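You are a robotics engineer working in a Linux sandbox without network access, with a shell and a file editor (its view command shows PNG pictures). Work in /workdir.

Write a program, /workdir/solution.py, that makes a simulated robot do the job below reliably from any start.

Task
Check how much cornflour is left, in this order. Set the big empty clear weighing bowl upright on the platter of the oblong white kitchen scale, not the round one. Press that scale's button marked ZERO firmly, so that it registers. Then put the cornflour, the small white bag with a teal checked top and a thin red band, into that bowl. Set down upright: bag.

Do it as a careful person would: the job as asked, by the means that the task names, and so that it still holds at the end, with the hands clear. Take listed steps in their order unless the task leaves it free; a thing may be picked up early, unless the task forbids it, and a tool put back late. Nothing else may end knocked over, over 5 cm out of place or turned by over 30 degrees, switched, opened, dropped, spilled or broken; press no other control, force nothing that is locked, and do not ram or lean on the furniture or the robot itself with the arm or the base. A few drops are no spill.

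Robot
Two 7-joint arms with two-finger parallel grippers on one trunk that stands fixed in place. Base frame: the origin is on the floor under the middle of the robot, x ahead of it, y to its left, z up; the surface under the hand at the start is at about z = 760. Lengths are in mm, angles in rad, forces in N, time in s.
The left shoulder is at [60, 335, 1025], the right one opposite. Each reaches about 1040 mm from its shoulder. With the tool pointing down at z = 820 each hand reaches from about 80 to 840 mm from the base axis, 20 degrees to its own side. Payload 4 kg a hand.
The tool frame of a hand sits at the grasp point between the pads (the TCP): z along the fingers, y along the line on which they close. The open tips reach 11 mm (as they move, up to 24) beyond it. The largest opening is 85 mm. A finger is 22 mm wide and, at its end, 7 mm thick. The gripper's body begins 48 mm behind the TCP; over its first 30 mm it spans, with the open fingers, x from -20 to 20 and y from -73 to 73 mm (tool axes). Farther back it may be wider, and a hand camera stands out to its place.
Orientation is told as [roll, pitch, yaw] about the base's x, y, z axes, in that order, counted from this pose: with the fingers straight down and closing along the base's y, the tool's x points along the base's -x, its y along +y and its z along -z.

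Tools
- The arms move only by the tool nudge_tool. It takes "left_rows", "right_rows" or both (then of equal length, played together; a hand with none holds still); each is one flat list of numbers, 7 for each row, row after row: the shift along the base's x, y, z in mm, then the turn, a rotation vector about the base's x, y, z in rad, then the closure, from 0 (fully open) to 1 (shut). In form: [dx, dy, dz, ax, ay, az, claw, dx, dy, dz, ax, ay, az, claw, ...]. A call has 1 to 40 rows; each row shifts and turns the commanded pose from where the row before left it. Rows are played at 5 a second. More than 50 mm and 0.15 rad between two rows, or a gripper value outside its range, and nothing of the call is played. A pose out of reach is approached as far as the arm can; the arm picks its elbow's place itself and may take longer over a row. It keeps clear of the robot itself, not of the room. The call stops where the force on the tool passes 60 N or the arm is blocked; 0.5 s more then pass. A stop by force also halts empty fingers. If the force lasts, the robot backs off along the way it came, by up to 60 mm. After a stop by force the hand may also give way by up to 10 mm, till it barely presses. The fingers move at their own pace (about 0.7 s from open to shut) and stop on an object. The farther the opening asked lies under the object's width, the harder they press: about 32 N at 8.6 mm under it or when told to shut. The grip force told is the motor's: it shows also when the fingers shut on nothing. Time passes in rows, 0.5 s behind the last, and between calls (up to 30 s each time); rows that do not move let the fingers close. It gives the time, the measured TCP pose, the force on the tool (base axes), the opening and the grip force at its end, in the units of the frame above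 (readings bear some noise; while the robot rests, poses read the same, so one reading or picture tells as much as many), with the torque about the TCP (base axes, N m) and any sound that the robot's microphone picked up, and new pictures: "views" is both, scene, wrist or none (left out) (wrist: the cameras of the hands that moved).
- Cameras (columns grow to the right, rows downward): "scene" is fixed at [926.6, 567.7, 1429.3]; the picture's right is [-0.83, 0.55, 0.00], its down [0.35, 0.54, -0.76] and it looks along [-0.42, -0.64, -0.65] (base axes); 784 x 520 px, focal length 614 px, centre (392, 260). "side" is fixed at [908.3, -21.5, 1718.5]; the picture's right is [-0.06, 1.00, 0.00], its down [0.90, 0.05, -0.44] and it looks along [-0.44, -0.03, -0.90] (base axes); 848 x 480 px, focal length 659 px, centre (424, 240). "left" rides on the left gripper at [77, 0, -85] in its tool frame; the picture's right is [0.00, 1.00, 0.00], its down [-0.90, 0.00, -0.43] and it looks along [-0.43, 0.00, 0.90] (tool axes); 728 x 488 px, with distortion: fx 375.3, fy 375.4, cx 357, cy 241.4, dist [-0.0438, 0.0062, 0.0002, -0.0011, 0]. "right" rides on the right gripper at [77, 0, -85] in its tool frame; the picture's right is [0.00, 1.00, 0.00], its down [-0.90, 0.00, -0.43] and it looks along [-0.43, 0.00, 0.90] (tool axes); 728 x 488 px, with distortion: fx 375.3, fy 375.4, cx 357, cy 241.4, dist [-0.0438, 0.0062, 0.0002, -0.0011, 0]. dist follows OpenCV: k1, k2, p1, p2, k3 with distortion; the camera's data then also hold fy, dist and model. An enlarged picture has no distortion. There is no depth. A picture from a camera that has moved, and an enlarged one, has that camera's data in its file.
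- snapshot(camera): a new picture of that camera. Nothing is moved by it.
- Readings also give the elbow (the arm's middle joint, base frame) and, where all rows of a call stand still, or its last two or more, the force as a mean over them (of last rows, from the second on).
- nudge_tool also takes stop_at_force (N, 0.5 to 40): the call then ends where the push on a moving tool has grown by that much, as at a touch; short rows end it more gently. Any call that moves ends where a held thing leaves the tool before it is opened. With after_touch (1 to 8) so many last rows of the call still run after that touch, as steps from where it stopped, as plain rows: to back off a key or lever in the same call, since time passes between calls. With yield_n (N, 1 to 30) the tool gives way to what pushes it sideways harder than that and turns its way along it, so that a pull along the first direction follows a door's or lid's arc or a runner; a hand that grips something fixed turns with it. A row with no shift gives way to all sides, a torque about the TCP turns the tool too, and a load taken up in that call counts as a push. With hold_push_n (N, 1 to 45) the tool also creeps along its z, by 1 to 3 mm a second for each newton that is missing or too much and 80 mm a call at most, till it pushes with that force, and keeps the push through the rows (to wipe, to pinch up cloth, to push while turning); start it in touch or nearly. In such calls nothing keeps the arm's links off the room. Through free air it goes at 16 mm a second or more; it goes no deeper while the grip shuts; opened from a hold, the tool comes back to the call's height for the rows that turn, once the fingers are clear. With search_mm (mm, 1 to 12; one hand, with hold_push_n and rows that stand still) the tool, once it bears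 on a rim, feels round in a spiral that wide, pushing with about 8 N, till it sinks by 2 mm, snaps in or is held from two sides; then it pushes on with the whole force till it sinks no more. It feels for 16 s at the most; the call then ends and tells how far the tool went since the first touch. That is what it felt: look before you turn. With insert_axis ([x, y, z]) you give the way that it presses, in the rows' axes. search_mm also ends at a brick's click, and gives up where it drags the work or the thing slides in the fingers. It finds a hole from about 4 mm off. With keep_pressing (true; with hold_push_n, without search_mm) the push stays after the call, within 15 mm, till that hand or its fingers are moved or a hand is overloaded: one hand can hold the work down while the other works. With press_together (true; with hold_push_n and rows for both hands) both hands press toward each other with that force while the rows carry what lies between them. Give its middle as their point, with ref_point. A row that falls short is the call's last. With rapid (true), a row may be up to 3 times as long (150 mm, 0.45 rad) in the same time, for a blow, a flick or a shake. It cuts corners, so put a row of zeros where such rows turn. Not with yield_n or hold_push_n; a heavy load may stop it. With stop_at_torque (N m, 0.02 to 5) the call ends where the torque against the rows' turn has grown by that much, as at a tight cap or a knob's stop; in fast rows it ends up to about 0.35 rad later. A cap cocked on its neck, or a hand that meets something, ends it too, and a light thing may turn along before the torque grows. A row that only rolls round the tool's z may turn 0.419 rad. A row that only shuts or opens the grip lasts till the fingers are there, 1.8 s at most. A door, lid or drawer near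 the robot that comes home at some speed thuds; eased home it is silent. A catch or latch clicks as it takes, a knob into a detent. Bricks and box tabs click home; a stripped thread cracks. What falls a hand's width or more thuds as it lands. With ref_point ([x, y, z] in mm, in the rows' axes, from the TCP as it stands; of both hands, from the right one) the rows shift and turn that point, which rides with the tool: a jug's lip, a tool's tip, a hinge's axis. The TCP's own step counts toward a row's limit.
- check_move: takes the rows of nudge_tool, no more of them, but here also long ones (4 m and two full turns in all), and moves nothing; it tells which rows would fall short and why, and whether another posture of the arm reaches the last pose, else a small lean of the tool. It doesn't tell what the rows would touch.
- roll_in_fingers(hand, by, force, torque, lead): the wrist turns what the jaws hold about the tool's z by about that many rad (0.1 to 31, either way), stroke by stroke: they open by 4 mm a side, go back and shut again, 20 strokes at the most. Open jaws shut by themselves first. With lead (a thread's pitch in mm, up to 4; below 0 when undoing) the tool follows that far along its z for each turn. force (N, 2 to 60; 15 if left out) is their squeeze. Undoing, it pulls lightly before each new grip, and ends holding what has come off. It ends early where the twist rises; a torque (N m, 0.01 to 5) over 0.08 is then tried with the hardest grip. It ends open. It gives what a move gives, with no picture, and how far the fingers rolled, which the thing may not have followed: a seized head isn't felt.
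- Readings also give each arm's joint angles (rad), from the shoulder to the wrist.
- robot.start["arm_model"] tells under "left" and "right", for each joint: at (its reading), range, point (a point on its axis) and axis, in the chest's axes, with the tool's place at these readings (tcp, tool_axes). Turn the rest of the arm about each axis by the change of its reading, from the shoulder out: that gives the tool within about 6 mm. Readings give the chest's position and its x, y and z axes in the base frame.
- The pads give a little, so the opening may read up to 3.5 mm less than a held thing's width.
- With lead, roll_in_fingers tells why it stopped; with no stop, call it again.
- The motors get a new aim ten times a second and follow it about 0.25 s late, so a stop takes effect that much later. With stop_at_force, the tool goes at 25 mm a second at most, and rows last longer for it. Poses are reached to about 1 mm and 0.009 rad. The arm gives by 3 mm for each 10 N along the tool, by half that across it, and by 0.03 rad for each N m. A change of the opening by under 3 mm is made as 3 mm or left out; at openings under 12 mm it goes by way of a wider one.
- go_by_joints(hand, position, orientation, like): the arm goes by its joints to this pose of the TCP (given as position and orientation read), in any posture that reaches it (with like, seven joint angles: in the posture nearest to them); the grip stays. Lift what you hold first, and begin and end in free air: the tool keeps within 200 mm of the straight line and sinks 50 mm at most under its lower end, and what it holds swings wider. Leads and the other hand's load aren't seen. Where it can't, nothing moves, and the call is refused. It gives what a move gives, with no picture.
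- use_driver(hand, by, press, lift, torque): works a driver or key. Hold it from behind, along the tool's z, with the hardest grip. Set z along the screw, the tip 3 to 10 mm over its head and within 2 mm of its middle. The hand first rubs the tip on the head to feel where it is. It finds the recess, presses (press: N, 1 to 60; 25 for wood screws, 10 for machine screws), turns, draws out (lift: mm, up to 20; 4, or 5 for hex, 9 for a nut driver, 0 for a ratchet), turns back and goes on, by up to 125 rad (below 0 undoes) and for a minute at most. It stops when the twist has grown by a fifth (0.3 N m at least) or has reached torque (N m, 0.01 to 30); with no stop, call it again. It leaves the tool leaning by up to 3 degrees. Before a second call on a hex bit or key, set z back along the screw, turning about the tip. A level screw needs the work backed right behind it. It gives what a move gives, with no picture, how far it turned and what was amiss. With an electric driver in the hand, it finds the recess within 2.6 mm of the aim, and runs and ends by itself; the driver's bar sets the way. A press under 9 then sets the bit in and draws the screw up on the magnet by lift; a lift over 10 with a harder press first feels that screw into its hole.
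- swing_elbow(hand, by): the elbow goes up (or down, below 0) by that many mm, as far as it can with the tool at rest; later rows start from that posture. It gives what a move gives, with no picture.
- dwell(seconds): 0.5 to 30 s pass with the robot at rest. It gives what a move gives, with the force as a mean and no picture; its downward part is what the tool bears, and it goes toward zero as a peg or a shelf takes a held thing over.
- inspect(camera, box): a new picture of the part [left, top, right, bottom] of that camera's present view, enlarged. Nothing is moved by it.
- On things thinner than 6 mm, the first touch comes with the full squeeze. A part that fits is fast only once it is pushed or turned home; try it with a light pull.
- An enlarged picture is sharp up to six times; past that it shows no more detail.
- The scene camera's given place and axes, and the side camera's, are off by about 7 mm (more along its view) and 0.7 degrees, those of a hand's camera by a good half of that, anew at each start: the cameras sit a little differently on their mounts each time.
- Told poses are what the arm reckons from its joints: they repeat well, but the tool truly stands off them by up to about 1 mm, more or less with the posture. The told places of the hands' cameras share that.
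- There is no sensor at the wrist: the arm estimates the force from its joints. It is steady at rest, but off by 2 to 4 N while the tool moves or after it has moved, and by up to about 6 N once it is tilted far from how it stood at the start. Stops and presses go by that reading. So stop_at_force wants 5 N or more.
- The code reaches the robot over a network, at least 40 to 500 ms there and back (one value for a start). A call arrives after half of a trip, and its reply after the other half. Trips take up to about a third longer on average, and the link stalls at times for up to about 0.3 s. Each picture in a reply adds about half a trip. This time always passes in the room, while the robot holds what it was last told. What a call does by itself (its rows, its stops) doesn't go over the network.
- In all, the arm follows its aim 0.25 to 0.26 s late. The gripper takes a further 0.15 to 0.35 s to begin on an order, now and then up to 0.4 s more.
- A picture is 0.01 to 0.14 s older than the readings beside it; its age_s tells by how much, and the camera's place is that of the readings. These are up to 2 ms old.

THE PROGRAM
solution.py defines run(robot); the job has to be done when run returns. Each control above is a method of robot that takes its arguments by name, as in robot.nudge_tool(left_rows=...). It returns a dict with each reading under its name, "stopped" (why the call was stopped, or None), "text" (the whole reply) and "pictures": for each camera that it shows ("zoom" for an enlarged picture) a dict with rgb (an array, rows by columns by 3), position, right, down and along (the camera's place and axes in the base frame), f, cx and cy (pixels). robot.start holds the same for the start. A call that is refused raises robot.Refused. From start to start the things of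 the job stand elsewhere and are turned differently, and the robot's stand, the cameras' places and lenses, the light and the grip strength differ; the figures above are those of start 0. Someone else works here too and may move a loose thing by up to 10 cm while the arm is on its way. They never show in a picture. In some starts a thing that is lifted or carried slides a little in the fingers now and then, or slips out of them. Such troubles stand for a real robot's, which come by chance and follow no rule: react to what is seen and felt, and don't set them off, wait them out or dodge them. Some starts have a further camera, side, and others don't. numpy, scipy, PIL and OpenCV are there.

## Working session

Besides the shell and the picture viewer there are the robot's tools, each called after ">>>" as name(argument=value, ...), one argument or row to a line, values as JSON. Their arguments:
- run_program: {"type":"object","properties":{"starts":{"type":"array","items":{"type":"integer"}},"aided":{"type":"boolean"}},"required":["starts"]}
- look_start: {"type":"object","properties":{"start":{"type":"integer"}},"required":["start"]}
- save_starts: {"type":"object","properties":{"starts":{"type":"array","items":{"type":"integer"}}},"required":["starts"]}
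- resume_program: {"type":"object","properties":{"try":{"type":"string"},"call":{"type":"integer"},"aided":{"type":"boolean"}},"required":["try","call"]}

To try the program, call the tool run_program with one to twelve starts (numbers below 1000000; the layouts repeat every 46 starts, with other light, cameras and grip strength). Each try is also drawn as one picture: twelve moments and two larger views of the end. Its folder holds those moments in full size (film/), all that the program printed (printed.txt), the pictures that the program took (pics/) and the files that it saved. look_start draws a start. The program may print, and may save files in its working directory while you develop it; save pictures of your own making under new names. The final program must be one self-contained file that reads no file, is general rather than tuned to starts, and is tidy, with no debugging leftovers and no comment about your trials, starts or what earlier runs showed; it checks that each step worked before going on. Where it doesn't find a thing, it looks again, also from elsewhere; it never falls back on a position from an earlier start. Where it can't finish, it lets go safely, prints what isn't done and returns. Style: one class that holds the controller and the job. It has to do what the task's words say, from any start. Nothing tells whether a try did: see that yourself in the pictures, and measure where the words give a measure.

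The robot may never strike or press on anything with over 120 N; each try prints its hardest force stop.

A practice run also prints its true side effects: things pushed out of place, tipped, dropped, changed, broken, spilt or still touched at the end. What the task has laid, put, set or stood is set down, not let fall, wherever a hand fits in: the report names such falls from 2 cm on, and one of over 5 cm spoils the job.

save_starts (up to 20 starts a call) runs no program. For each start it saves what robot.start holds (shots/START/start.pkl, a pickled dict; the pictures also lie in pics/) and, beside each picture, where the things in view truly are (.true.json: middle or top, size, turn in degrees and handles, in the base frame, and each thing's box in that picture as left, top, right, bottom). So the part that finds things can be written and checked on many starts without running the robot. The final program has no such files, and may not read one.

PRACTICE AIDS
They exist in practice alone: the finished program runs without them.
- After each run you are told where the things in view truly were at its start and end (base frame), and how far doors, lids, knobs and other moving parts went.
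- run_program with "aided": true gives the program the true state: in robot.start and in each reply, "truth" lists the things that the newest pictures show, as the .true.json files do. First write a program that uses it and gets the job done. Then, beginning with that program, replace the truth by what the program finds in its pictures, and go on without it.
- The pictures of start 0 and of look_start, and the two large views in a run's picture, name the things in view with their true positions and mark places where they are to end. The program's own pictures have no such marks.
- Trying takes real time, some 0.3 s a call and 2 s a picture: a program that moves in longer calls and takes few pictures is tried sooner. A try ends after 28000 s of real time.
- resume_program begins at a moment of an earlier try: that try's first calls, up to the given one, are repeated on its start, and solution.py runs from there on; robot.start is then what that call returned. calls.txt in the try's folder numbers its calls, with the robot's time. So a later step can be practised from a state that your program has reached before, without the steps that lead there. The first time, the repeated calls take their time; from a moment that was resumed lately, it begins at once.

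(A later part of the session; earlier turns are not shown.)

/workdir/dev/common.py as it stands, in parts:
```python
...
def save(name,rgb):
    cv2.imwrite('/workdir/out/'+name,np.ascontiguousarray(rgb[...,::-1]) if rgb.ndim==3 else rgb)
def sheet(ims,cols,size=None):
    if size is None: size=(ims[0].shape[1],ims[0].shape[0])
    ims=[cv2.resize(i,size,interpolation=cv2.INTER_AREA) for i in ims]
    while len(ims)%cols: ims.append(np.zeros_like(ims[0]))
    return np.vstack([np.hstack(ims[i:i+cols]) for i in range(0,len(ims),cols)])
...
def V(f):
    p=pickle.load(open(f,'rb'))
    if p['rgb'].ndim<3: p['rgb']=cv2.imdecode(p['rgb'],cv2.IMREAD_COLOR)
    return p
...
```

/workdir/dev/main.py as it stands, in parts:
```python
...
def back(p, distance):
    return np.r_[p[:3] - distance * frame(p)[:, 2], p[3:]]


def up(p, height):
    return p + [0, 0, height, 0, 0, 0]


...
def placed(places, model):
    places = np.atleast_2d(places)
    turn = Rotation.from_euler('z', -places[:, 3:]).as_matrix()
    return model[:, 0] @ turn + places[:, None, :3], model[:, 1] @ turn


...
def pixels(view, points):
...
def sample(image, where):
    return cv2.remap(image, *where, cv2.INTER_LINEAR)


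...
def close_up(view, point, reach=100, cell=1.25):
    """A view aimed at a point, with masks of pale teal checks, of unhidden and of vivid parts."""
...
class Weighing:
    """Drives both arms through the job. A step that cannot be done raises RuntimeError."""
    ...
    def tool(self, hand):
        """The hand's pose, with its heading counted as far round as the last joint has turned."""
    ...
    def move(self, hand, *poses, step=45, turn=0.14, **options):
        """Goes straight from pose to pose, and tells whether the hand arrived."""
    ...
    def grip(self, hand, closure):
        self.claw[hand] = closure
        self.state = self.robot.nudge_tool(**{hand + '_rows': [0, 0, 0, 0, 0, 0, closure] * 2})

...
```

```bash
cd /workdir; cat dev/dbg.py; cat dev/odd.sh; cat dev/show.sh; ls runs | tail -15; cat dev/common.py
```

```text
# ======== development logging ========
import functools as _ft, time as _time, pickle as _pk
_LOG=open('log.txt','a',buffering=1);_DEPTH=[0];_N=[0]
def _fmt(x):
    if isinstance(x,np.ndarray):
        x=x.astype(float).copy()
        if x.ndim==1 and len(x) in(4,6):x[3:]=np.degrees(x[3:])
        return str(np.round(x).astype(int).tolist()).replace(' ','') if x.size<8 else 'arr'
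    if isinstance(x,(float,np.floating)):return '%.2f'%x
    if isinstance(x,(list,tuple)):return '('+','.join(_fmt(y) for y in x[:4])+')'
    if isinstance(x,dict):return 'view'
    return str(x)
def _wrapm(name,quiet=None):
    f=getattr(Weighing,name)
    @_ft.wraps(f)
    def g(self,*a,**k):
        if quiet is None:print('%4.0f'%self.state['time'],' '*_DEPTH[0]+name,*map(_fmt,a),file=_LOG)
        _DEPTH[0]+=1
        try:r=f(self,*a,**k)
        finally:_DEPTH[0]-=1
        t=quiet(self,r,*a) if quiet else (None if r is None else '-> '+_fmt(r))
        if t:print('%4.0f'%self.state['time'],' '*_DEPTH[0]+name,t,file=_LOG)
        return r
    setattr(Weighing,name,g)
for _n in('find','transfer','press_zero','set_down','stand_up'):
    if hasattr(Weighing,_n):_wrapm(_n)
_wrapm('begin',lambda s,r,*a:'%s %s'%(r[0],_fmt([r[1][min(1,len(r[1])-1)],r[1][-1]]) if r[0] else 'NO PLAN'))
_wrapm('stands_at_goal',lambda s,r,*a:'%s %s'%(a[0],r))
_wrapm('close_in',lambda s,r,*a:None if r is not None else 'GONE')
_wrapm('sight',lambda s,r,*a:None if r else 'NOT SEEN '+a[0])
_wrapm('reaches',lambda s,r,*a:None if r else 'no '+a[0])
_wrapm('move',lambda s,r,*a:(('HEARD %s F %s '%(s.state['heard'],s.state[a[0]+'_contact_force'])) if s.state.get('heard') else '')+('' if r else 'SHORT %s %s %s'%(a[0],_fmt(s.tool(a[0])-a[-1]),str(s.state['stopped'])[:60])))
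_wrapm('grip',lambda s,r,*a:'%s %s w %s f %s'%(a[0],a[1],s.state[a[0]+'_grip_width'],s.state[a[0]+'_finger_force']))
def _wrapf(name,show):
    f=globals()[name]
    def g(*a,**k):
        t=_time.process_time();r=f(*a,**k);print('    ',' '*_DEPTH[0]+show(r,*a),'%.1fs'%(_time.process_time()-t),file=_LOG);return r
    globals()[name]=g
def _listed(name):
    f=globals()[name];globals()[name]=lambda *a:sorted(f(*a),key=lambda x:-x[1])
_listed('fit_outline');_listed('fit_bag')
_wrapf('fit_outline',lambda r,*a:a[0]+' '+a[1].get('cam','')+' '+_fmt(r[:1]))
_wrapf('fit_bag',lambda r,*a:'bag '+a[0].get('cam','')+' '+_fmt(r[:2]))
_wrapf('mount_error',lambda r,*a:'mount '+_fmt(r))
_corr=Weighing.corrected
def _c(self,camera,view):
    v=dict(_corr(self,camera,view),cam='%s#%d'%(camera,_N[0]))
    _pk.dump(dict(v,rgb=cv2.imencode('.png',v['rgb'])[1]),open('v%03d_%s.pkl'%(_N[0],camera),'wb'));_N[0]+=1
    return v
Weighing.corrected=_c
#!/bin/bash
for n in "$@"; do for d in /workdir/runs/$(printf %03d $n)_*; do echo "== $(basename $d): $(grep -E "NOT SEEN|GONE|SHORT|HEARD|grip .* (1.0|0.87) |stand_up|NO PLAN|goal \w+ False" $d/log.txt | grep -vE "SHORT \w+ \[-?[0-2],-?[0-2],-[4-7],|HEARD click" | sed -E 's/ +/ /g; s/stopped in row [0-9]+ \(\w+ hand\): the force on the tool.*/touch/; s/move SHORT//; s/grip //' | cut -c1-110 | tr '\n' ';') $(tail -3 $d/log.txt | grep -E " bag \w+#" | sed -E "s/ +/ /g; s/ [0-9.]+s$//" | tr "\n" " ")"; done; done
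#!/bin/bash
for n in "$@"; do for d in /workdir/runs/$(printf %03d $n)_*; do echo "== $(basename $d)"; sed -e "s/\.0\b//g; s/'//g; s/centre: //; s/foot_top_z/z/" $d/log.txt | cut -c1-${W:-170}; done; done
016_start16
016_start26
017_start12
018_start125
018_start127
018_start128
018_start129
018_start130
018_start131
018_start132
018_start133
018_start134
018_start135
018_start136
018_start137
import pickle, json, glob, os, numpy as np, cv2
def load(s):
    return pickle.load(open(f'/workdir/shots/{s}/start.pkl','rb'))
def truth(s):
    T={}
    for f in sorted(glob.glob(f'/workdir/shots/{s}/pics/*.true.json')):
        for t in json.load(open(f))['things']:
            T.setdefault(t['name'],t)
    return T
def starts():
    return sorted(int(x) for x in os.listdir('/workdir/shots'))
def save(name,rgb):
    cv2.imwrite('/workdir/out/'+name,np.ascontiguousarray(rgb[...,::-1]) if rgb.ndim==3 else rgb)
def sheet(ims,cols,size=None):
    if size is None: size=(ims[0].shape[1],ims[0].shape[0])
    ims=[cv2.resize(i,size,interpolation=cv2.INTER_AREA) for i in ims]
    while len(ims)%cols: ims.append(np.zeros_like(ims[0]))
    return np.vstack([np.hstack(ims[i:i+cols]) for i in range(0,len(ims),cols)])
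def proj(p,X):
    X=np.asarray(X,float);d=X-p['position'];z=d@p['along'];x=d@p['right']/z;y=d@p['down']/z
    if p.get('dist') is not None:
        k1,k2,p1,p2,k3=p['dist'];r2=x*x+y*y;k=1+k1*r2+k2*r2*r2
        x,y=x*k+2*p1*x*y+p2*(r2+2*x*x),y*k+p1*(r2+2*y*y)+2*p2*x*y
    return np.stack([p['cx']+p['f']*x,p['cy']+p.get('fy',p['f'])*y],-1)
def rect(p,o,eu,ev,ur,vr,res,off=0.5):
    U,V=np.meshgrid(np.arange(ur[0],ur[1],res*np.sign(ur[1]-ur[0])),np.arange(vr[0],vr[1],res*np.sign(vr[1]-vr[0])))
    X=np.array(o)+U[...,None]*np.array(eu)+V[...,None]*np.array(ev)
    uv=(proj(p,X)-off).astype(np.float32)
    return cv2.remap(p['rgb'],uv[...,0],uv[...,1],cv2.INTER_CUBIC)
def grid(im,ur,vr,res,st=20):
    im=im.copy()
    for u in range(int(np.ceil(min(ur)/st))*st,int(max(ur)),st):
        x=int(abs(u-ur[0])/res);im[::3,min(x,im.shape[1]-1)]=(255,0,0);cv2.putText(im,str(u),(x+2,12),0,.4,(200,0,0),1)
    for v in range(int(np.ceil(min(vr)/st))*st,int(max(vr)),st):
        y=int(abs(v-vr[0])/res);im[min(y,im.shape[0]-1),::3]=(255,0,0);cv2.putText(im,str(v),(2,y-2),0,.4,(200,0,0),1)
    return im
def PK(run,n): return pickle.load(open(glob.glob(f'/workdir/runs/{run:03d}_*/{n}.pkl')[0],'rb'))
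def V(f):
    p=pickle.load(open(f,'rb'))
    if p['rgb'].ndim<3: p['rgb']=cv2.imdecode(p['rgb'],cv2.IMREAD_COLOR)
    return p
def VS(run,pat): return [V(f) for f in sorted(glob.glob(f'/workdir/runs/{run}/v*{pat}.pkl'))]
```

```bash
cd /workdir; sed -n 360,400p dev/main.py; for s in 137 132; do echo == $s; sed -e "s/\.0\b//g; s/'//g" runs/018_start$s/log.txt | cut -c1-170; done; ls runs/018_start137 runs/018_start137/film
```

```text
        size = area * ((point - view['position']) @ view['along'] / view['f']) ** 2
        if 60 < size < 6000 and point[0] > 100 and min(gap(point, at) for at in SHOULDER.values()) < 970:
            yield point


def top_match(shot, points, areas):
    """Overlap of the model's checked top with the checks in a close-up, from 0 to 1."""
    ray = shot['position'] - points
    shown = np.maximum((ray * areas).sum(-1), 0) * shot['f'] ** 2 / (ray * ray).sum(-1) ** 1.5
    where, seen = pixels(shot, points), shot['checks'].sum()
    both = np.minimum((shown * sample(shot['checks'], where)).sum(1), seen)
    overlap = 2 * both / ((shown * sample(shot['clear'], where)).sum(1) + seen)
    return overlap - sample(shot['vivid'], where).mean(1)


def fit_bag(view, near, reach):
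    """Places of the upright bag within reach of near, either way round, with their matches."""
    middle, z = BAG[:, 0].mean(0), near[2]
    done = []
    for spot in teal_spots(view, z + middle[2]):
        if gap(spot, near) > reach + 40:
            continue
        shot = close_up(view, spot)
        if shot['checks'].sum() < 200:
            continue
        centre = on_level(shot, np.argwhere(shot['checks'] > 0.5).mean(0)[::-1], z + middle[2])
        if any(gap(centre, other) < 5 for other in done):
            continue
        done.append(centre)

        def score(places):
            return top_match(shot, *placed(places, BAG))

        trials = np.array([[*(centre - turned(middle, yaw))[:2] + (dx, dy), z, yaw]
                           for yaw in rad(np.arange(0, 360, 10)) for dx in (-7, 0, 7) for dy in (-7, 0, 7)])
        scores = score(trials)
        first = trials[scores.argmax()]
        flipped = trials[np.where(np.cos(trials[:, 3] - first[3]) < 0, scores, -1).argmax()]
        for trial in (first, flipped):
            yield climb(score, trial, [5, 5, 0, 0.15], 100)

== 137
     mount ([2,4,-11],0.74) 0.3s
     mount ([-1,3,-1],0.77) 0.2s
   0 find scale
  16  begin right ([696,-317,1033,2,0,25],[696,-317,1033,2,0,25])
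       scale right#4 (([701,-324,760,81],0.71)) 0.4s
     scale scene#0 (([700,-317,760,81],0.51)) 0.4s
     scale side#3 (([707,-314,760,81],0.54)) 0.4s
  16 find bag
      bag scene#0 (([943,440,760,230],0.90),([951,434,760,53],0.71)) 0.2s
      bag right#1 () 0.1s
      bag left#2 () 0.1s
      bag side#3 (([957,443,760,231],0.90),([964,438,760,56],0.86)) 0.2s
  26  begin left ([878,433,1018,7,0,45],[878,433,1018,7,0,45])
       bag left#5 (([952,437,760,232],0.89),([957,433,760,49],0.81)) 0.2s
  26 find bowl
  32  begin left ([538,-3,1033,-35,0,25],[538,-3,1033,-35,0,25])
       bowl left#6 (([542,-6,760,156],0.67)) 0.2s
  32 transfer bowl
  36  begin left ([577,70,810,-24,-24,30],[680,-243,898,15,-24,30])
        bowl left#7 (([543,-5,760,154],0.54)) 0.2s
        bowl left#8 (([543,-5,760,155],0.49)) 0.2s
        bowl left#9 (([542,-5,760,155],0.37)) 0.2s
  44  grip left 1 w 3.2 f 38.1
       scale left#10 (([699,-322,760,81],0.54)) 0.4s
  51  set_down bowl left [678,-241,850,15,-24,30]
  56   move SHORT left [0,-1,5,0,0,0] stopped in row 11 (left hand): the force on the tool changed
  57   grip left 0.6 w 33.9 f 0
       bowl left#11 (([700,-321,800,15],0.52)) 0.2s
  59 transfer -> True
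  59 stands_at_goal bowl True
  59 press_zero
  65  begin left ([664,-184,865,-76,0,38],[672,-213,813,-76,0,38])
       scale left#12 (([700,-321,760,81],0.66)) 0.4s
  71  move HEARD click F [1.5, 0, 7.4] SHORT left [1,0,6,0,0,1] None
  73  move SHORT left [-1,1,-7,0,0,-1] None
  73 transfer bag
  79  begin left ([948,429,838,34,0,48],[692,-318,978,-48,0,48])
        bag left#13 (([951,435,760,232],0.90),([955,431,760,51],0.78)) 0.1s
        bag left#14 (([951,436,760,232],0.87),([958,433,760,51],0.76)) 0.2s
        bag left#15 (([952,436,760,232],0.83),([953,437,760,230],0.82)) 0.2s
  88  grip left 0.87 w 12.8 f 14.3
       bowl left#16 (([651,-335,800,112],0.11)) 0.2s
       bowl scene#17 (([702,-326,800,16],0.55)) 0.1s
 100  set_down bag left [694,-323,882,-48,0,48]
 107   grip left 0.1 w 77.1 f 0.1
 109   move SHORT left [0,1,-6,0,0,0] None
       bag left#18 (([683,-348,804,144],0.85),([676,-351,804,323],0.70)) 0.1s
 109 transfer -> True
      bag scene#19 (([685,-347,804,151],0.91),([679,-357,804,305],0.81)) 0.1s
 115 stands_at_goal bag True
== 132
     mount ([0,5,2],0.81) 0.2s
     mount ([-1,1,3],0.75) 0.2s
   0 find scale
  17  begin right ([717,-383,1033,-4,0,25],[717,-383,1033,-4,0,25])
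       scale right#4 (([722,-380,760,126],0.67)) 0.3s
     scale scene#0 (([721,-391,760,126],0.52)) 0.3s
     scale side#3 (([724,-382,760,126],0.51)) 0.3s
  17 find bag
      bag scene#0 (([337,324,760,120],0.78),([334,300,760,292],0.70)) 0.1s
      bag right#1 () 0.1s
      bag left#2 () 0.1s
      bag side#3 (([339,314,760,100],0.87),([333,307,760,278],0.84)) 0.2s
  24  begin right ([338,311,1033,67,0,25],[338,311,1033,67,0,25])
       bag right#5 (([331,315,760,99],0.71),([322,300,760,288],0.67)) 0.2s
  24  sight NOT SEEN bag
  31  begin right ([927,-323,1018,1,0,45],[927,-323,1018,1,0,45])
       bag right#6 (([1016,-289,760,28],0.40),([978,-285,760,193],0.40)) 0.1s
  31  sight NOT SEEN bag
      bag scene#7 (([339,320,760,102],0.94),([323,315,760,248],0.77)) 0.1s
      bag side#8 (([337,316,760,100],0.88),([331,309,760,277],0.85)) 0.2s
  41  begin left ([412,316,1021,-3,0,5],[412,316,1021,-3,0,5])
       bag left#9 (([335,312,760,103],0.91),([324,305,760,273],0.82)) 0.1s
  41 find bowl
  50  begin right ([402,-205,1033,21,0,25],[402,-205,1033,21,0,25])
       bowl right#10 (([404,-198,760,176],0.73)) 0.2s
  50 transfer bowl
  55  begin right ([410,-115,810,-4,-24,0],[651,-337,898,59,-24,0])
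        bowl right#11 (([405,-199,760,175],0.54)) 0.2s
        bowl right#12 (([406,-199,760,175],0.50)) 0.2s
        bowl right#13 (([406,-200,760,173],0.28)) 0.2s
  65  grip right 1 w 3.5 f 35.3
       scale right#14 (([721,-380,760,126],0.57)) 0.4s
  72  set_down bowl right [649,-337,850,59,-24,0]
  77   move SHORT right [0,-1,6,0,0,0] stopped in row 12 (right hand): the force on the tool change
  79   grip right 0.6 w 34 f 0
       bowl right#15 (([720,-379,800,59],0.52)) 0.2s
  81 transfer -> True
  81 stands_at_goal bowl True
  81 press_zero
  87  begin right ([606,-311,870,-31,0,30],[628,-324,814,-31,0,30])
       scale right#16 (([721,-381,760,126],0.61)) 0.4s
  94  move HEARD click F [-2.9, -0.5, 11] SHORT right [0,0,6,0,0,0] None
  96  move SHORT right [-1,-1,-6,0,0,0] None
  96 transfer bag
 103  begin right ([332,308,842,95,0,15],[716,-380,982,60,0,15])
        bag right#17 (([332,314,760,100],0.73),([325,301,760,285],0.72)) 0.2s
        bag right#18 (([334,314,760,100],0.57),([333,316,760,102],0.53)) 0.2s
 106   sight NOT SEEN bag
 106  close_in GONE
       bag right#19 (([332,314,760,100],0.72),([332,314,760,99],0.71)) 0.3s
 109 transfer -> True
 109 stands_at_goal bag False
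 109 transfer bag
 112  begin right ([329,310,842,82,0,15],[716,-381,982,60,0,15])
        bag right#20 (([334,311,760,98],0.83),([327,301,760,278],0.76)) 0.3s
        bag right#21 (([334,313,760,99],0.87),([333,313,760,99],0.85)) 0.2s
        bag right#22 (([332,318,760,107],0.71),([326,308,760,283],0.67)) 0.2s
 120  grip right 0.87 w 14.3 f 14.6
       bowl right#23 (([722,-379,800,59],0.36)) 0.2s
 131  set_down bag right [718,-382,886,60,0,15]
 139   grip right 0.1 w 76.7 f 0
       bag right#24 (([723,-377,804,75],0.82),([723,-377,804,75],0.82)) 0.2s
 141 transfer -> True
      bag scene#25 (([726,-373,804,76],0.84),([721,-369,804,256],0.75)) 0.1s
 146 stands_at_goal bag True
runs/018_start137:
calls.txt
film
film.png
log.txt
pics
printed.txt
solution.py
v000_scene.pkl
v001_right.pkl
v002_left.pkl
v003_side.pkl
v004_right.pkl
v005_left.pkl
v006_left.pkl
v007_left.pkl
v008_left.pkl
v009_left.pkl
v010_left.pkl
v011_left.pkl
v012_left.pkl
v013_left.pkl
v014_left.pkl
v015_left.pkl
v016_left.pkl
v017_scene.pkl
v018_left.pkl
v019_scene.pkl

runs/018_start137/film:
00_0s.png
01_16s.png
02_22s.png
03_36s.png
04_49s.png
05_65s.png
06_71s.png
07_85s.png
08_97s.png
09_104s.png
10_115s.png
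11_115s.png
```

```bash
cd /workdir; tail -12 runs/018_start137/calls.txt | cut -c1-260; cat > dev/u1.py <<'E'
import sys; sys.path.insert(0,'/workdir/dev')
from common import *
ims=[cv2.imread(f'/workdir/runs/018_start137/film/{n}')[...,::-1] for n in ('08_97s.png','09_104s.png','10_115s.png','11_115s.png')]
print([i.shape for i in ims])
vs=[V(f'/workdir/runs/018_start137/{n}.pkl')['rgb'] for n in ('v016_left','v018_left')]
save('u1.png',sheet(ims+vs,2,(784,520)))
E
python3 dev/u1.py
```

```text
44 90.7 s nudge_tool
45 97.5 s nudge_tool
46 97.7 s snapshot
47 98.2 s snapshot
48 99.6 s nudge_tool
49 101.2 s nudge_tool
50 104.1 s nudge_tool
51 107.0 s nudge_tool
52 108.9 s nudge_tool
53 109.2 s snapshot
54 114.6 s nudge_tool
55 114.8 s snapshot
[(400, 640, 3), (400, 640, 3), (400, 640, 3), (400, 640, 3)]
```

View /workdir/out/u1.png

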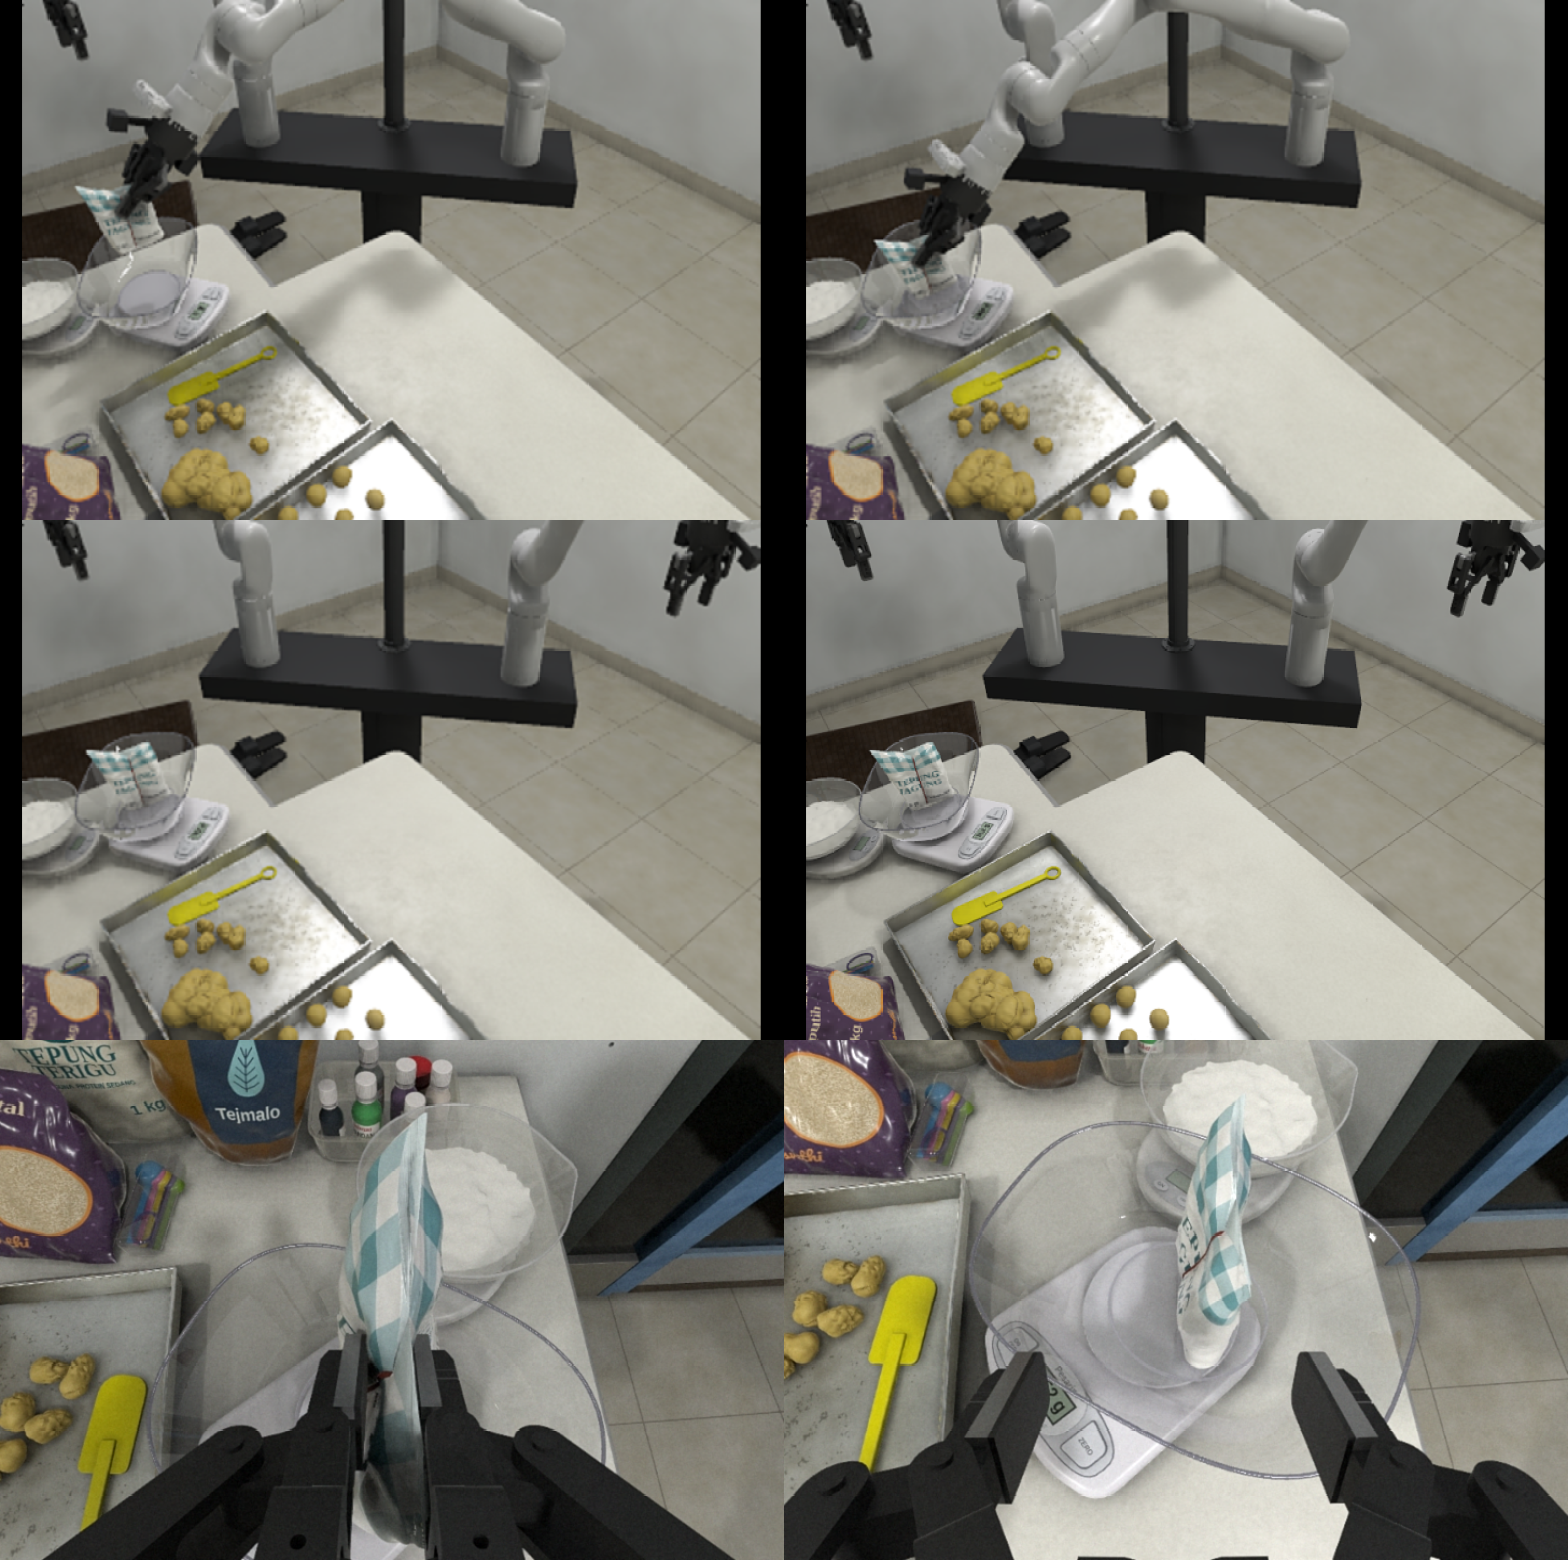

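```bash
cd /workdir; cat > dev/y1.py <<'E'

def run(robot):
    w=Weighing.__new__(Weighing); w.robot=robot; w.state=robot.start; w.claw={'left':0.87,'right':0}
    def rep(tag):
        r=robot.snapshot(camera='side')
        T={t['name']:t for t in r['truth']} if isinstance(r['truth'],list) else {t['name']:t for t in r['truth']['things']}
        out=[]
        for n,t in T.items():
            if 'cornfl' in n or ('weigh' in n and 'bowl' in n): out.append((n[:10],t.get('middle') or t.get('centre') or t))
        print(tag,np.round(w.state['left_position']),w.state['left_contact_force'],w.state['left_grip_width'],out)
    rep('start')
    p=w.tool('left')
    for d in (20,28,32,36,40,43):
        w.move('left',up(p,-d),step=4,stop_at_force=6); rep('down%d %s'%(d,w.state['stopped']))
    for c in (0.7,0.5,0.3,0.1):
        w.grip('left',c); rep('open%s'%c)
    p=w.tool('left')
    for d in (20,50,110):
        w.move('left',back(p,d),step=25); rep('back%d'%d)
E
cat dev/main.py dev/y1.py > solution.py; head -c 900 shots/0/pics/*side.true.json
```

```text
{"time_s": 0.0, "things": [{"name": "weighing bowl", "centre": [590.0, 69.0, 793.0], "size": [249.0, 182.0, 65.0], "yaw": 134.0, "tilt": 0, "foot_top_z": [760.0, 825.0], "box": [410, 250, 581, 410]}, {"name": "scale platter", "top": [700.0, -321.0, 800.0], "size": [80.0, 80.0], "yaw": -135.0}, {"name": "scale zero button", "centre": [675.0, -220.0, 787.0], "handles": [[674.0, -220.0, 789.0]], "moves": "slides", "axis": [0.0, 0.0, -1.0], "now": -0.0, "shut_open": [0.0, 2.0], "box": [280, 371, 299, 388]}, {"name": "cornflour bag", "centre": [712.0, 244.0, 822.0], "size": [100.0, 55.0, 124.0], "yaw": -117.0, "tilt": 0, "foot_top_z": [760.0, 884.0], "box": [586, 391, 672, 453]}, {"name": "scale bowl", "top": [590.0, 69.0, 764.0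], "size": [125.0, 91.0], "yaw": 134.0}, {"name": "kitchen scale", "centre": [707.0, -288.0, 780.0], "size": [155.0, 187.0, 40.0], "yaw": 171.0, "tilt": 0, "foot_top_z
```

>>> resume_program(
  try="018_start137",
  call=49,
  aided=true,
)

```text
start 137: the program ran to its end; ended at 125 s after 27 calls; force stops 0; side effects: none; picture: runs/019_start137/film.png
truly, at the start (base frame, mm): weighing bowl middle [542.0, -5.0, 793.0], turned 155.0 degrees; scale platter top [700.0, -321.0, 800.0], turned -135.0 degrees; scale zero button middle [675.0, -220.0, 787.0], slid to -0.0 (shut 0.0, open 2.0); cornflour bag middle [952.0, 437.0, 822.0], turned -128.0 degrees; scale bowl top [542.0, -5.0, 764.0], turned 155.0 degrees; kitchen scale middle [707.0, -288.0, 780.0], turned 171.0 degrees; scale power button middle [761.0, -233.0, 787.0], slid to -0.0 (shut 0.0, open 2.0); round scale tare button middle [756.0, -410.0, 782.0], slid to -0.0 (shut 0.0, open 2.0); round scale power button middle [782.0, -410.0, 782.0], slid to -0.0 (shut 0.0, open 2.0)
truly, at the end (base frame, mm): weighing bowl middle [701.0, -322.0, 833.0], turned -164.0 degrees; scale platter top [700.0, -321.0, 800.0], turned -135.0 degrees; scale zero button middle [675.0, -220.0, 787.0], slid to -0.0 (shut 0.0, open 2.0); cornflour bag middle [701.0, -339.0, 866.0]; scale bowl top [701.0, -322.0, 804.0], turned -164.0 degrees; kitchen scale middle [707.0, -288.0, 780.0], turned 171.0 degrees; scale power button middle [761.0, -233.0, 787.0], slid to -0.0 (shut 0.0, open 2.0); round scale tare button middle [756.0, -410.0, 782.0], slid to -0.0 (shut 0.0, open 2.0); round scale power button middle [782.0, -410.0, 782.0], slid to -0.0 (shut 0.0, open 2.0); spatula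 middle [821.0, -146.0, 766.0], turned -48.0 degrees; flour bowl middle [770.0, -498.0, 816.0], turned -130.0 degrees; round scale middle [770.0, -476.0, 774.0], turned -179.0 degrees; dough piece middle [892.0, -150.0, 771.0]; dough piece middle [907.0, -188.0, 770.0]; dough piece middle [898.0, -115.0, 773.0]; dough piece middle [917.0, -139.0, 772.0]
truly, parts that move: scale zero button slides from 0 (shut) to 2 (open) mm: -0 at the start, -0 to 1.5 on the way, -0 at the end; scale power button slides from 0 (shut) to 2 (open) mm: -0 at the start, -0 to -0 on the way, -0 at the end; round scale tare button slides from 0 (shut) to 2 (open) mm: -0 at the start, -0 to -0 on the way, -0 at the end; round scale power button slides from 0 (shut) to 2 (open) mm: -0 at the start, -0 to -0 on the way, -0 at the end
start [ 695. -323.  923.] [-0.6, -0.5, 0.1] 12.8 [('weighing b', [701.0, -322.0, 833.0]), ('cornflour ', [703.0, -335.0, 903.0])]
down20 None [ 695. -323.  902.] [-0.5, -0.3, -0.8] 12.8 [('weighing b', [701.0, -322.0, 833.0]), ('cornflour ', [703.0, -335.0, 883.0])]
down28 None [ 695. -323.  895.] [-0.3, -2.8, -1.6] 12.8 [('weighing b', [701.0, -322.0, 833.0]), ('cornflour ', [703.0, -335.0, 875.0])]
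down32 None [ 695. -323.  890.] [0.1, -2.0, -0.1] 12.8 [('weighing b', [701.0, -322.0, 833.0]), ('cornflour ', [703.0, -336.0, 871.0])]
down36 None [ 695. -322.  887.] [-0.6, -0.4, -1.4] 12.8 [('weighing b', [701.0, -322.0, 833.0]), ('cornflour ', [703.0, -335.0, 868.0])]
down40 None [ 695. -323.  884.] [-0.9, -1.5, -1.5] 12.8 [('weighing b', [701.0, -322.0, 833.0]), ('cornflour ', [703.0, -336.0, 866.0])]
down43 None [ 695. -323.  883.] [-1.0, -1.9, 5.3] 12.8 [('weighing b', [701.0, -322.0, 833.0]), ('cornflour ', [703.0, -336.0, 865.0])]
open0.7 [ 695. -323.  886.] [1.6, -0.8, 1.3] 25.6 [('weighing b', [701.0, -322.0, 833.0]), ('cornflour ', [703.0, -337.0, 866.0])]
open0.5 [ 694. -323.  884.] [-2.6, -3.5, -1.0] 42.9 [('weighing b', [701.0, -322.0, 833.0]), ('cornflour ', [701.0, -339.0, 866.0])]
open0.3 [ 694. -323.  884.] [-2.7, -3.5, -1.3] 59.5 [('weighing b', [701.0, -322.0, 833.0]), ('cornflour ', [701.0, -339.0, 866.0])]
open0.1 [ 695. -323.  884.] [0.0, -3.3, 0.5] 76.8 [('weighing b', [701.0, -322.0, 833.0]), ('cornflour ', [701.0, -339.0, 866.0])]
back20 [ 685. -312.  891.] [-1.2, -1.8, 0.3] 76.8 [('weighing b', [701.0, -322.0, 833.0]), ('cornflour ', [701.0, -339.0, 866.0])]
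back50 [ 670. -295.  918.] [1.8, -1.5, -1.5] 76.8 [('weighing b', [701.0, -322.0, 833.0]), ('cornflour ', [701.0, -339.0, 866.0])]
back110 [ 640. -262.  957.] [0.3, -2.0, -0.1] 76.8 [('weighing b', [701.0, -322.0, 833.0]), ('cornflour ', [701.0, -339.0, 866.0])]
```

```bash
cd /workdir; cat > dev/y2.py <<'E'

def run(robot):
    w=Weighing.__new__(Weighing); w.robot=robot; w.state=robot.start; w.claw={'left':0.87,'right':0}
    def rep(tag):
        r=robot.snapshot(camera='side')
        T={t['name']:t for t in r['truth']} if isinstance(r['truth'],list) else {t['name']:t for t in r['truth']['things']}
        out=[]
        for n,t in T.items():
            if 'cornfl' in n or ('weigh' in n and 'bowl' in n): out.append((n[:10],t.get('centre'),t.get('tilt'),t.get('yaw')))
        print(tag,np.round(w.state['left_position']),w.state['left_contact_force'],w.state['left_grip_width'],out)
    rep('start')
    w.grip('left',0.1); rep('open')
    w.move('left',back(w.tool('left'),110),step=25); rep('back')
E
cat dev/main.py dev/y2.py > solution.py
```

```text
(no output)
```

>>> resume_program(
  try="018_start137",
  call=50,
  aided=true,
)

```text
start 137: the program ran to its end; ended at 110 s after 5 calls; force stops 0; side effects: none; picture: runs/020_start137/film.png
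truly, at the start (base frame, mm): weighing bowl middle [542.0, -5.0, 793.0], turned 155.0 degrees; scale platter top [700.0, -321.0, 800.0], turned -135.0 degrees; scale zero button middle [675.0, -220.0, 787.0], slid to -0.0 (shut 0.0, open 2.0); cornflour bag middle [952.0, 437.0, 822.0], turned -128.0 degrees; scale bowl top [542.0, -5.0, 764.0], turned 155.0 degrees; kitchen scale middle [707.0, -288.0, 780.0], turned 171.0 degrees; scale power button middle [761.0, -233.0, 787.0], slid to -0.0 (shut 0.0, open 2.0); round scale tare button middle [756.0, -410.0, 782.0], slid to -0.0 (shut 0.0, open 2.0); round scale power button middle [782.0, -410.0, 782.0], slid to -0.0 (shut 0.0, open 2.0)
truly, at the end (base frame, mm): weighing bowl middle [689.0, -333.0, 833.0], turned -166.0 degrees; scale platter top [700.0, -321.0, 800.0], turned -135.0 degrees; scale zero button middle [675.0, -220.0, 787.0], slid to -0.0 (shut 0.0, open 2.0); cornflour bag middle [685.0, -350.0, 866.0]; scale bowl top [689.0, -333.0, 804.0], turned -166.0 degrees; kitchen scale middle [707.0, -288.0, 780.0], turned 171.0 degrees; scale power button middle [761.0, -233.0, 787.0], slid to -0.0 (shut 0.0, open 2.0); round scale tare button middle [756.0, -410.0, 782.0], slid to -0.0 (shut 0.0, open 2.0); round scale power button middle [782.0, -410.0, 782.0], slid to -0.0 (shut 0.0, open 2.0); spatula middle [821.0, -146.0, 766.0], turned -48.0 degrees; flour bowl middle [770.0, -498.0, 816.0], turned -130.0 degrees; round scale middle [770.0, -476.0, 774.0], turned -179.0 degrees; dough piece middle [892.0, -150.0, 771.0]; dough piece middle [907.0, -188.0, 770.0]; dough piece middle [898.0, -115.0, 773.0]; dough piece middle [917.0, -139.0, 772.0]
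truly, parts that move: scale zero button slides from 0 (shut) to 2 (open) mm: -0 at the start, -0 to -0 on the way, -0 at the end; scale power button slides from 0 (shut) to 2 (open) mm: -0 at the start, -0 to -0 on the way, -0 at the end; round scale tare button slides from 0 (shut) to 2 (open) mm: -0 at the start, -0 to -0 on the way, -0 at the end; round scale power button slides from 0 (shut) to 2 (open) mm: -0 at the start, -0 to -0 on the way, -0 at the end
start [ 694. -323.  884.] [-0.9, -0.1, 4.5] 12.8 [('weighing b', [701.0, -322.0, 833.0], 0, -164.0), ('cornflour ', [702.0, -336.0, 865.0], None, None)]
open [ 694. -323.  884.] [1.2, -0.6, -1.6] 77.1 [('weighing b', [689.0, -333.0, 833.0], 0, -166.0), ('cornflour ', [685.0, -350.0, 866.0], None, None)]
back [ 638. -263.  952.] [-0.4, -1.1, -3.1] 77.1 [('weighing b', [689.0, -333.0, 833.0], 0, -166.0), ('cornflour ', [685.0, -350.0, 866.0], None, None)]
```

```bash
cd /workdir; python3 - <<'E'
s=open('dev/y2.py').read()
s=s.replace("w.grip('left',0.1); rep('open')","w.state=robot.nudge_tool(left_rows=[0,0,4,0,0,0,0.87]+[0,0,0,0,0,0,0.87]); rep('lift'); w.grip('left',0.1); rep('open')")
open('dev/y3.py','w').write(s)
E
cat dev/main.py dev/y3.py > solution.py
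```

```text
(no output)
```

>>> resume_program(
  try="018_start137",
  call=50,
  aided=true,
)

```text
start 137: the program ran to its end; ended at 111 s after 7 calls; force stops 0; side effects: none; picture: runs/021_start137/film.png
truly, at the start (base frame, mm): weighing bowl middle [542.0, -5.0, 793.0], turned 155.0 degrees; scale platter top [700.0, -321.0, 800.0], turned -135.0 degrees; scale zero button middle [675.0, -220.0, 787.0], slid to -0.0 (shut 0.0, open 2.0); cornflour bag middle [952.0, 437.0, 822.0], turned -128.0 degrees; scale bowl top [542.0, -5.0, 764.0], turned 155.0 degrees; kitchen scale middle [707.0, -288.0, 780.0], turned 171.0 degrees; scale power button middle [761.0, -233.0, 787.0], slid to -0.0 (shut 0.0, open 2.0); round scale tare button middle [756.0, -410.0, 782.0], slid to -0.0 (shut 0.0, open 2.0); round scale power button middle [782.0, -410.0, 782.0], slid to -0.0 (shut 0.0, open 2.0)
truly, at the end (base frame, mm): weighing bowl middle [687.0, -334.0, 833.0], turned -166.0 degrees; scale platter top [700.0, -321.0, 800.0], turned -135.0 degrees; scale zero button middle [675.0, -220.0, 787.0], slid to -0.0 (shut 0.0, open 2.0); cornflour bag middle [684.0, -348.0, 866.0]; scale bowl top [687.0, -334.0, 804.0], turned -166.0 degrees; kitchen scale middle [707.0, -288.0, 780.0], turned 171.0 degrees; scale power button middle [761.0, -233.0, 787.0], slid to -0.0 (shut 0.0, open 2.0); round scale tare button middle [756.0, -410.0, 782.0], slid to -0.0 (shut 0.0, open 2.0); round scale power button middle [782.0, -410.0, 782.0], slid to -0.0 (shut 0.0, open 2.0); spatula middle [821.0, -146.0, 766.0], turned -48.0 degrees; flour bowl middle [770.0, -498.0, 816.0], turned -130.0 degrees; round scale middle [770.0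, -476.0, 774.0], turned -179.0 degrees; dough piece middle [892.0, -150.0, 771.0]; dough piece middle [907.0, -188.0, 770.0]; dough piece middle [898.0, -115.0, 773.0]; dough piece middle [917.0, -139.0, 772.0]
truly, parts that move: scale zero button slides from 0 (shut) to 2 (open) mm: -0 at the start, -0 to -0 on the way, -0 at the end; scale power button slides from 0 (shut) to 2 (open) mm: -0 at the start, -0 to -0 on the way, -0 at the end; round scale tare button slides from 0 (shut) to 2 (open) mm: -0 at the start, -0 to -0 on the way, -0 at the end; round scale power button slides from 0 (shut) to 2 (open) mm: -0 at the start, -0 to -0 on the way, -0 at the end
start [ 694. -323.  884.] [-0.9, -0.1, 4.5] 12.8 [('weighing b', [701.0, -322.0, 833.0], 0, -164.0), ('cornflour ', [702.0, -336.0, 865.0], None, None)]
lift [ 694. -323.  884.] [-0.4, -0.8, 2.1] 12.8 [('weighing b', [701.0, -322.0, 833.0], 0, -164.0), ('cornflour ', [701.0, -336.0, 865.0], None, None)]
open [ 694. -323.  883.] [-1.0, -2.2, -1.5] 77.1 [('weighing b', [687.0, -334.0, 833.0], 0, -166.0), ('cornflour ', [684.0, -348.0, 866.0], None, None)]
back [ 639. -262.  956.] [0.5, -1.7, 0.2] 77.1 [('weighing b', [687.0, -334.0, 833.0], 0, -166.0), ('cornflour ', [684.0, -348.0, 866.0], None, None)]
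```

```bash
cd /workdir; python3 - <<'E'
s=open('dev/y2.py').read()
s=s.replace("w.grip('left',0.1); rep('open')","w.claw['left']=0.1; w.state=robot.nudge_tool(left_rows=[x for c in (0.78,0.7,0.6,0.5,0.4,0.3,0.2,0.1) for x in [0,0,0,0,0,0,c]]); rep('open %s'%w.state['time'])")
open('dev/y3.py','w').write(s)
E
cat dev/main.py dev/y3.py > solution.py
```

```text
(no output)
```

>>> resume_program(
  try="018_start137",
  call=50,
  aided=true,
)

```text
start 137: the program ran to its end; ended at 112 s after 5 calls; force stops 0; side effects: none; picture: runs/022_start137/film.png
truly, at the start (base frame, mm): weighing bowl middle [542.0, -5.0, 793.0], turned 155.0 degrees; scale platter top [700.0, -321.0, 800.0], turned -135.0 degrees; scale zero button middle [675.0, -220.0, 787.0], slid to -0.0 (shut 0.0, open 2.0); cornflour bag middle [952.0, 437.0, 822.0], turned -128.0 degrees; scale bowl top [542.0, -5.0, 764.0], turned 155.0 degrees; kitchen scale middle [707.0, -288.0, 780.0], turned 171.0 degrees; scale power button middle [761.0, -233.0, 787.0], slid to -0.0 (shut 0.0, open 2.0); round scale tare button middle [756.0, -410.0, 782.0], slid to -0.0 (shut 0.0, open 2.0); round scale power button middle [782.0, -410.0, 782.0], slid to -0.0 (shut 0.0, open 2.0)
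truly, at the end (base frame, mm): weighing bowl middle [701.0, -323.0, 833.0], turned -164.0 degrees; scale platter top [700.0, -321.0, 800.0], turned -135.0 degrees; scale zero button middle [675.0, -220.0, 787.0], slid to -0.0 (shut 0.0, open 2.0); cornflour bag middle [700.0, -338.0, 866.0]; scale bowl top [701.0, -323.0, 804.0], turned -164.0 degrees; kitchen scale middle [707.0, -288.0, 780.0], turned 171.0 degrees; scale power button middle [761.0, -233.0, 787.0], slid to -0.0 (shut 0.0, open 2.0); round scale tare button middle [756.0, -410.0, 782.0], slid to -0.0 (shut 0.0, open 2.0); round scale power button middle [782.0, -410.0, 782.0], slid to -0.0 (shut 0.0, open 2.0); spatula middle [821.0, -146.0, 766.0], turned -48.0 degrees; flour bowl middle [770.0, -498.0, 816.0], turned -130.0 degrees; round scale middle [770.0, -476.0, 774.0], turned -179.0 degrees; dough piece middle [892.0, -150.0, 771.0]; dough piece middle [907.0, -188.0, 770.0]; dough piece middle [898.0, -115.0, 773.0]; dough piece middle [917.0, -139.0, 772.0]
truly, parts that move: scale zero button slides from 0 (shut) to 2 (open) mm: -0 at the start, -0 to -0 on the way, -0 at the end; scale power button slides from 0 (shut) to 2 (open) mm: -0 at the start, -0 to -0 on the way, -0 at the end; round scale tare button slides from 0 (shut) to 2 (open) mm: -0 at the start, -0 to -0 on the way, -0 at the end; round scale power button slides from 0 (shut) to 2 (open) mm: -0 at the start, -0 to -0 on the way, -0 at the end
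start [ 694. -323.  884.] [-0.9, -0.1, 4.5] 12.8 [('weighing b', [701.0, -322.0, 833.0], 0, -164.0), ('cornflour ', [702.0, -336.0, 865.0], None, None)]
open 109.5 [ 694. -323.  884.] [-1.2, -0.3, -0.8] 76.8 [('weighing b', [701.0, -323.0, 833.0], 0, -164.0), ('cornflour ', [700.0, -338.0, 866.0], None, None)]
back [ 638. -262.  952.] [-0.9, -0.7, -1.4] 76.8 [('weighing b', [701.0, -323.0, 833.0], 0, -164.0), ('cornflour ', [700.0, -338.0, 866.0], None, None)]
```

```bash
cd /workdir; cat dev/t7.py; cat > dev/u2.py <<'E'
import sys; sys.path.insert(0,'/workdir/dev')
from common import *
import main as M
ims=[]
for n in ('v005_right','v009_left','v017_right','v018_right','v020_right','v021_right'):
    v=V(f'/workdir/runs/018_start132/{n}.pkl')
    pl=np.array([333,314,760,np.radians(101)])
    shot=M.close_up(v,pl[:3]+[0,0,90])
    rgb=M.sample(v['rgb'],M.pixels(v,shot['position']+ (shot['along']*shot['f']+(np.arange(160)[None,:,None]-80+.5)*shot['right']+(np.arange(160)[:,None,None]-80+.5)*shot['down'])))
    a=cv2.resize(rgb,(400,400),interpolation=cv2.INTER_CUBIC)
    b=a.copy()
    ch=cv2.resize(np.float32(shot['checks']),(400,400))>0.5
    cl=cv2.resize(np.float32(shot['clear']),(400,400))>0.5
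    b[ch]=b[ch]*0.5+[127,0,0]; b[~cl]=b[~cl]*0.5+[0,0,127]
    u,w=M.pixels(shot,M.placed(pl,M.BAG)[0][0])
    for x,y in zip(u,w): cv2.circle(b,(int(x*2.5),int(y*2.5)),1,(255,255,0),-1)
    ims+= [a,b]
save('u2.png',sheet(ims,4))
E
python3 dev/u2.py; sed -n 326,362p dev/main.py
```

```text
from common import *
import main as m, sys
def show(f,places,at):
    v=V(f);at=np.array(at,float)
    sh=m.close_up(v,at,100,0.6);sh1=m.close_up(v,at)
    marks=np.arange(-100+.3,100,.6)
    rgb=m.sample(v['rgb'],m.pixels(v,at+marks[:,None]*sh['right']+marks[:,None,None]*sh['down']))
    ck=cv2.resize(sh1['checks'],rgb.shape[1::-1])
    cv2.drawContours(rgb,cv2.findContours(np.uint8(ck>.5),0,1)[0],-1,(255,0,0),1)
    for P,col in zip(places,[(255,255,0),(0,0,255)]):
        P=np.r_[P[:3],np.radians(P[3])];pts,ar=m.placed(P,m.BAG)
        vis=((sh['position']-pts[0])*ar[0]).sum(1)>0
        for x,y in zip(*m.pixels(sh,pts[0][vis])):cv2.circle(rgb,(int(x),int(y)),1,col,-1)
        print(f,P,m.top_match(sh1,pts,ar))
    return rgb
if __name__=='__main__':
    r='/workdir/runs/012_start114/'
    ims=[show(glob.glob(r+f'v{n:03d}*')[0],[[963,438,760,257],[968,437,760,73]],[964,436,850]) for n in(13,14,15,17)]
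    ims+=[show(glob.glob(r+f'v{n:03d}*')[0],[],[964,436,850]) for n in(13,14,15,17)]
    save('a.png',sheet(ims,4))

def white_level(view):
    return np.percentile(view['rgb'].mean(2), 90)


def close_up(view, point, reach=100, cell=1.25):
    """A view aimed at a point, with masks of pale teal checks, of unhidden and of vivid parts."""
    ray = point - view['position']
    along = ray / norm(ray)
    right = np.cross(view['down'], along)
    right /= norm(right)
    down = np.cross(along, right)
    marks = np.arange(-reach + cell / 2, reach, cell)
    rgb = sample(view['rgb'], pixels(view, point + marks[:, None] * right + marks[:, None, None] * down))
    lightness, teal, vivid = colours(rgb, white_level(view))
    _, parts = cv2.connectedComponents(morph(np.uint8(teal > 0.024), cv2.MORPH_OPEN, 4))
    checks = np.zeros(teal.shape, np.uint8)
    for label in np.setdiff1d(parts[teal > 0.09], 0):
        part = parts == label
        if np.median(lightness[part]) > 0.42 and np.percentile(teal[part], 80) < 0.26:
            checks[part] = 1
    checks = morph(checks, cv2.MORPH_CLOSE, 15)
    hidden = (lightness < 0.3) & ((vivid < 0.25) | (lightness < 0.05))
    return dict(position=view['position'], right=right, down=down, along=along, f=norm(ray) / cell,
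                cx=reach / cell, cy=reach / cell, checks=blur(checks, 1.5), clear=blur(1 - 0.7 * hidden, 1.5),
                vivid=blur((vivid > 0.3) & ~hidden & (checks == 0), 7))


def teal_spots(view, z):
    """Where teal patches of about the bag's size would be, if they are at the height z."""
    teal = colours(view['rgb'], white_level(view))[1]
    _, _, stats, middles = cv2.connectedComponentsWithStats(morph(np.uint8(teal > 0.08), cv2.MORPH_CLOSE, 15))
    for area, middle in zip(stats[1:, cv2.CC_STAT_AREA], middles[1:]):
        point = on_level(view, middle, z)
        size = area * ((point - view['position']) @ view['along'] / view['f']) ** 2
        if 60 < size < 6000 and point[0] > 100 and min(gap(point, at) for at in SHOULDER.values()) < 970:
            yield point
```

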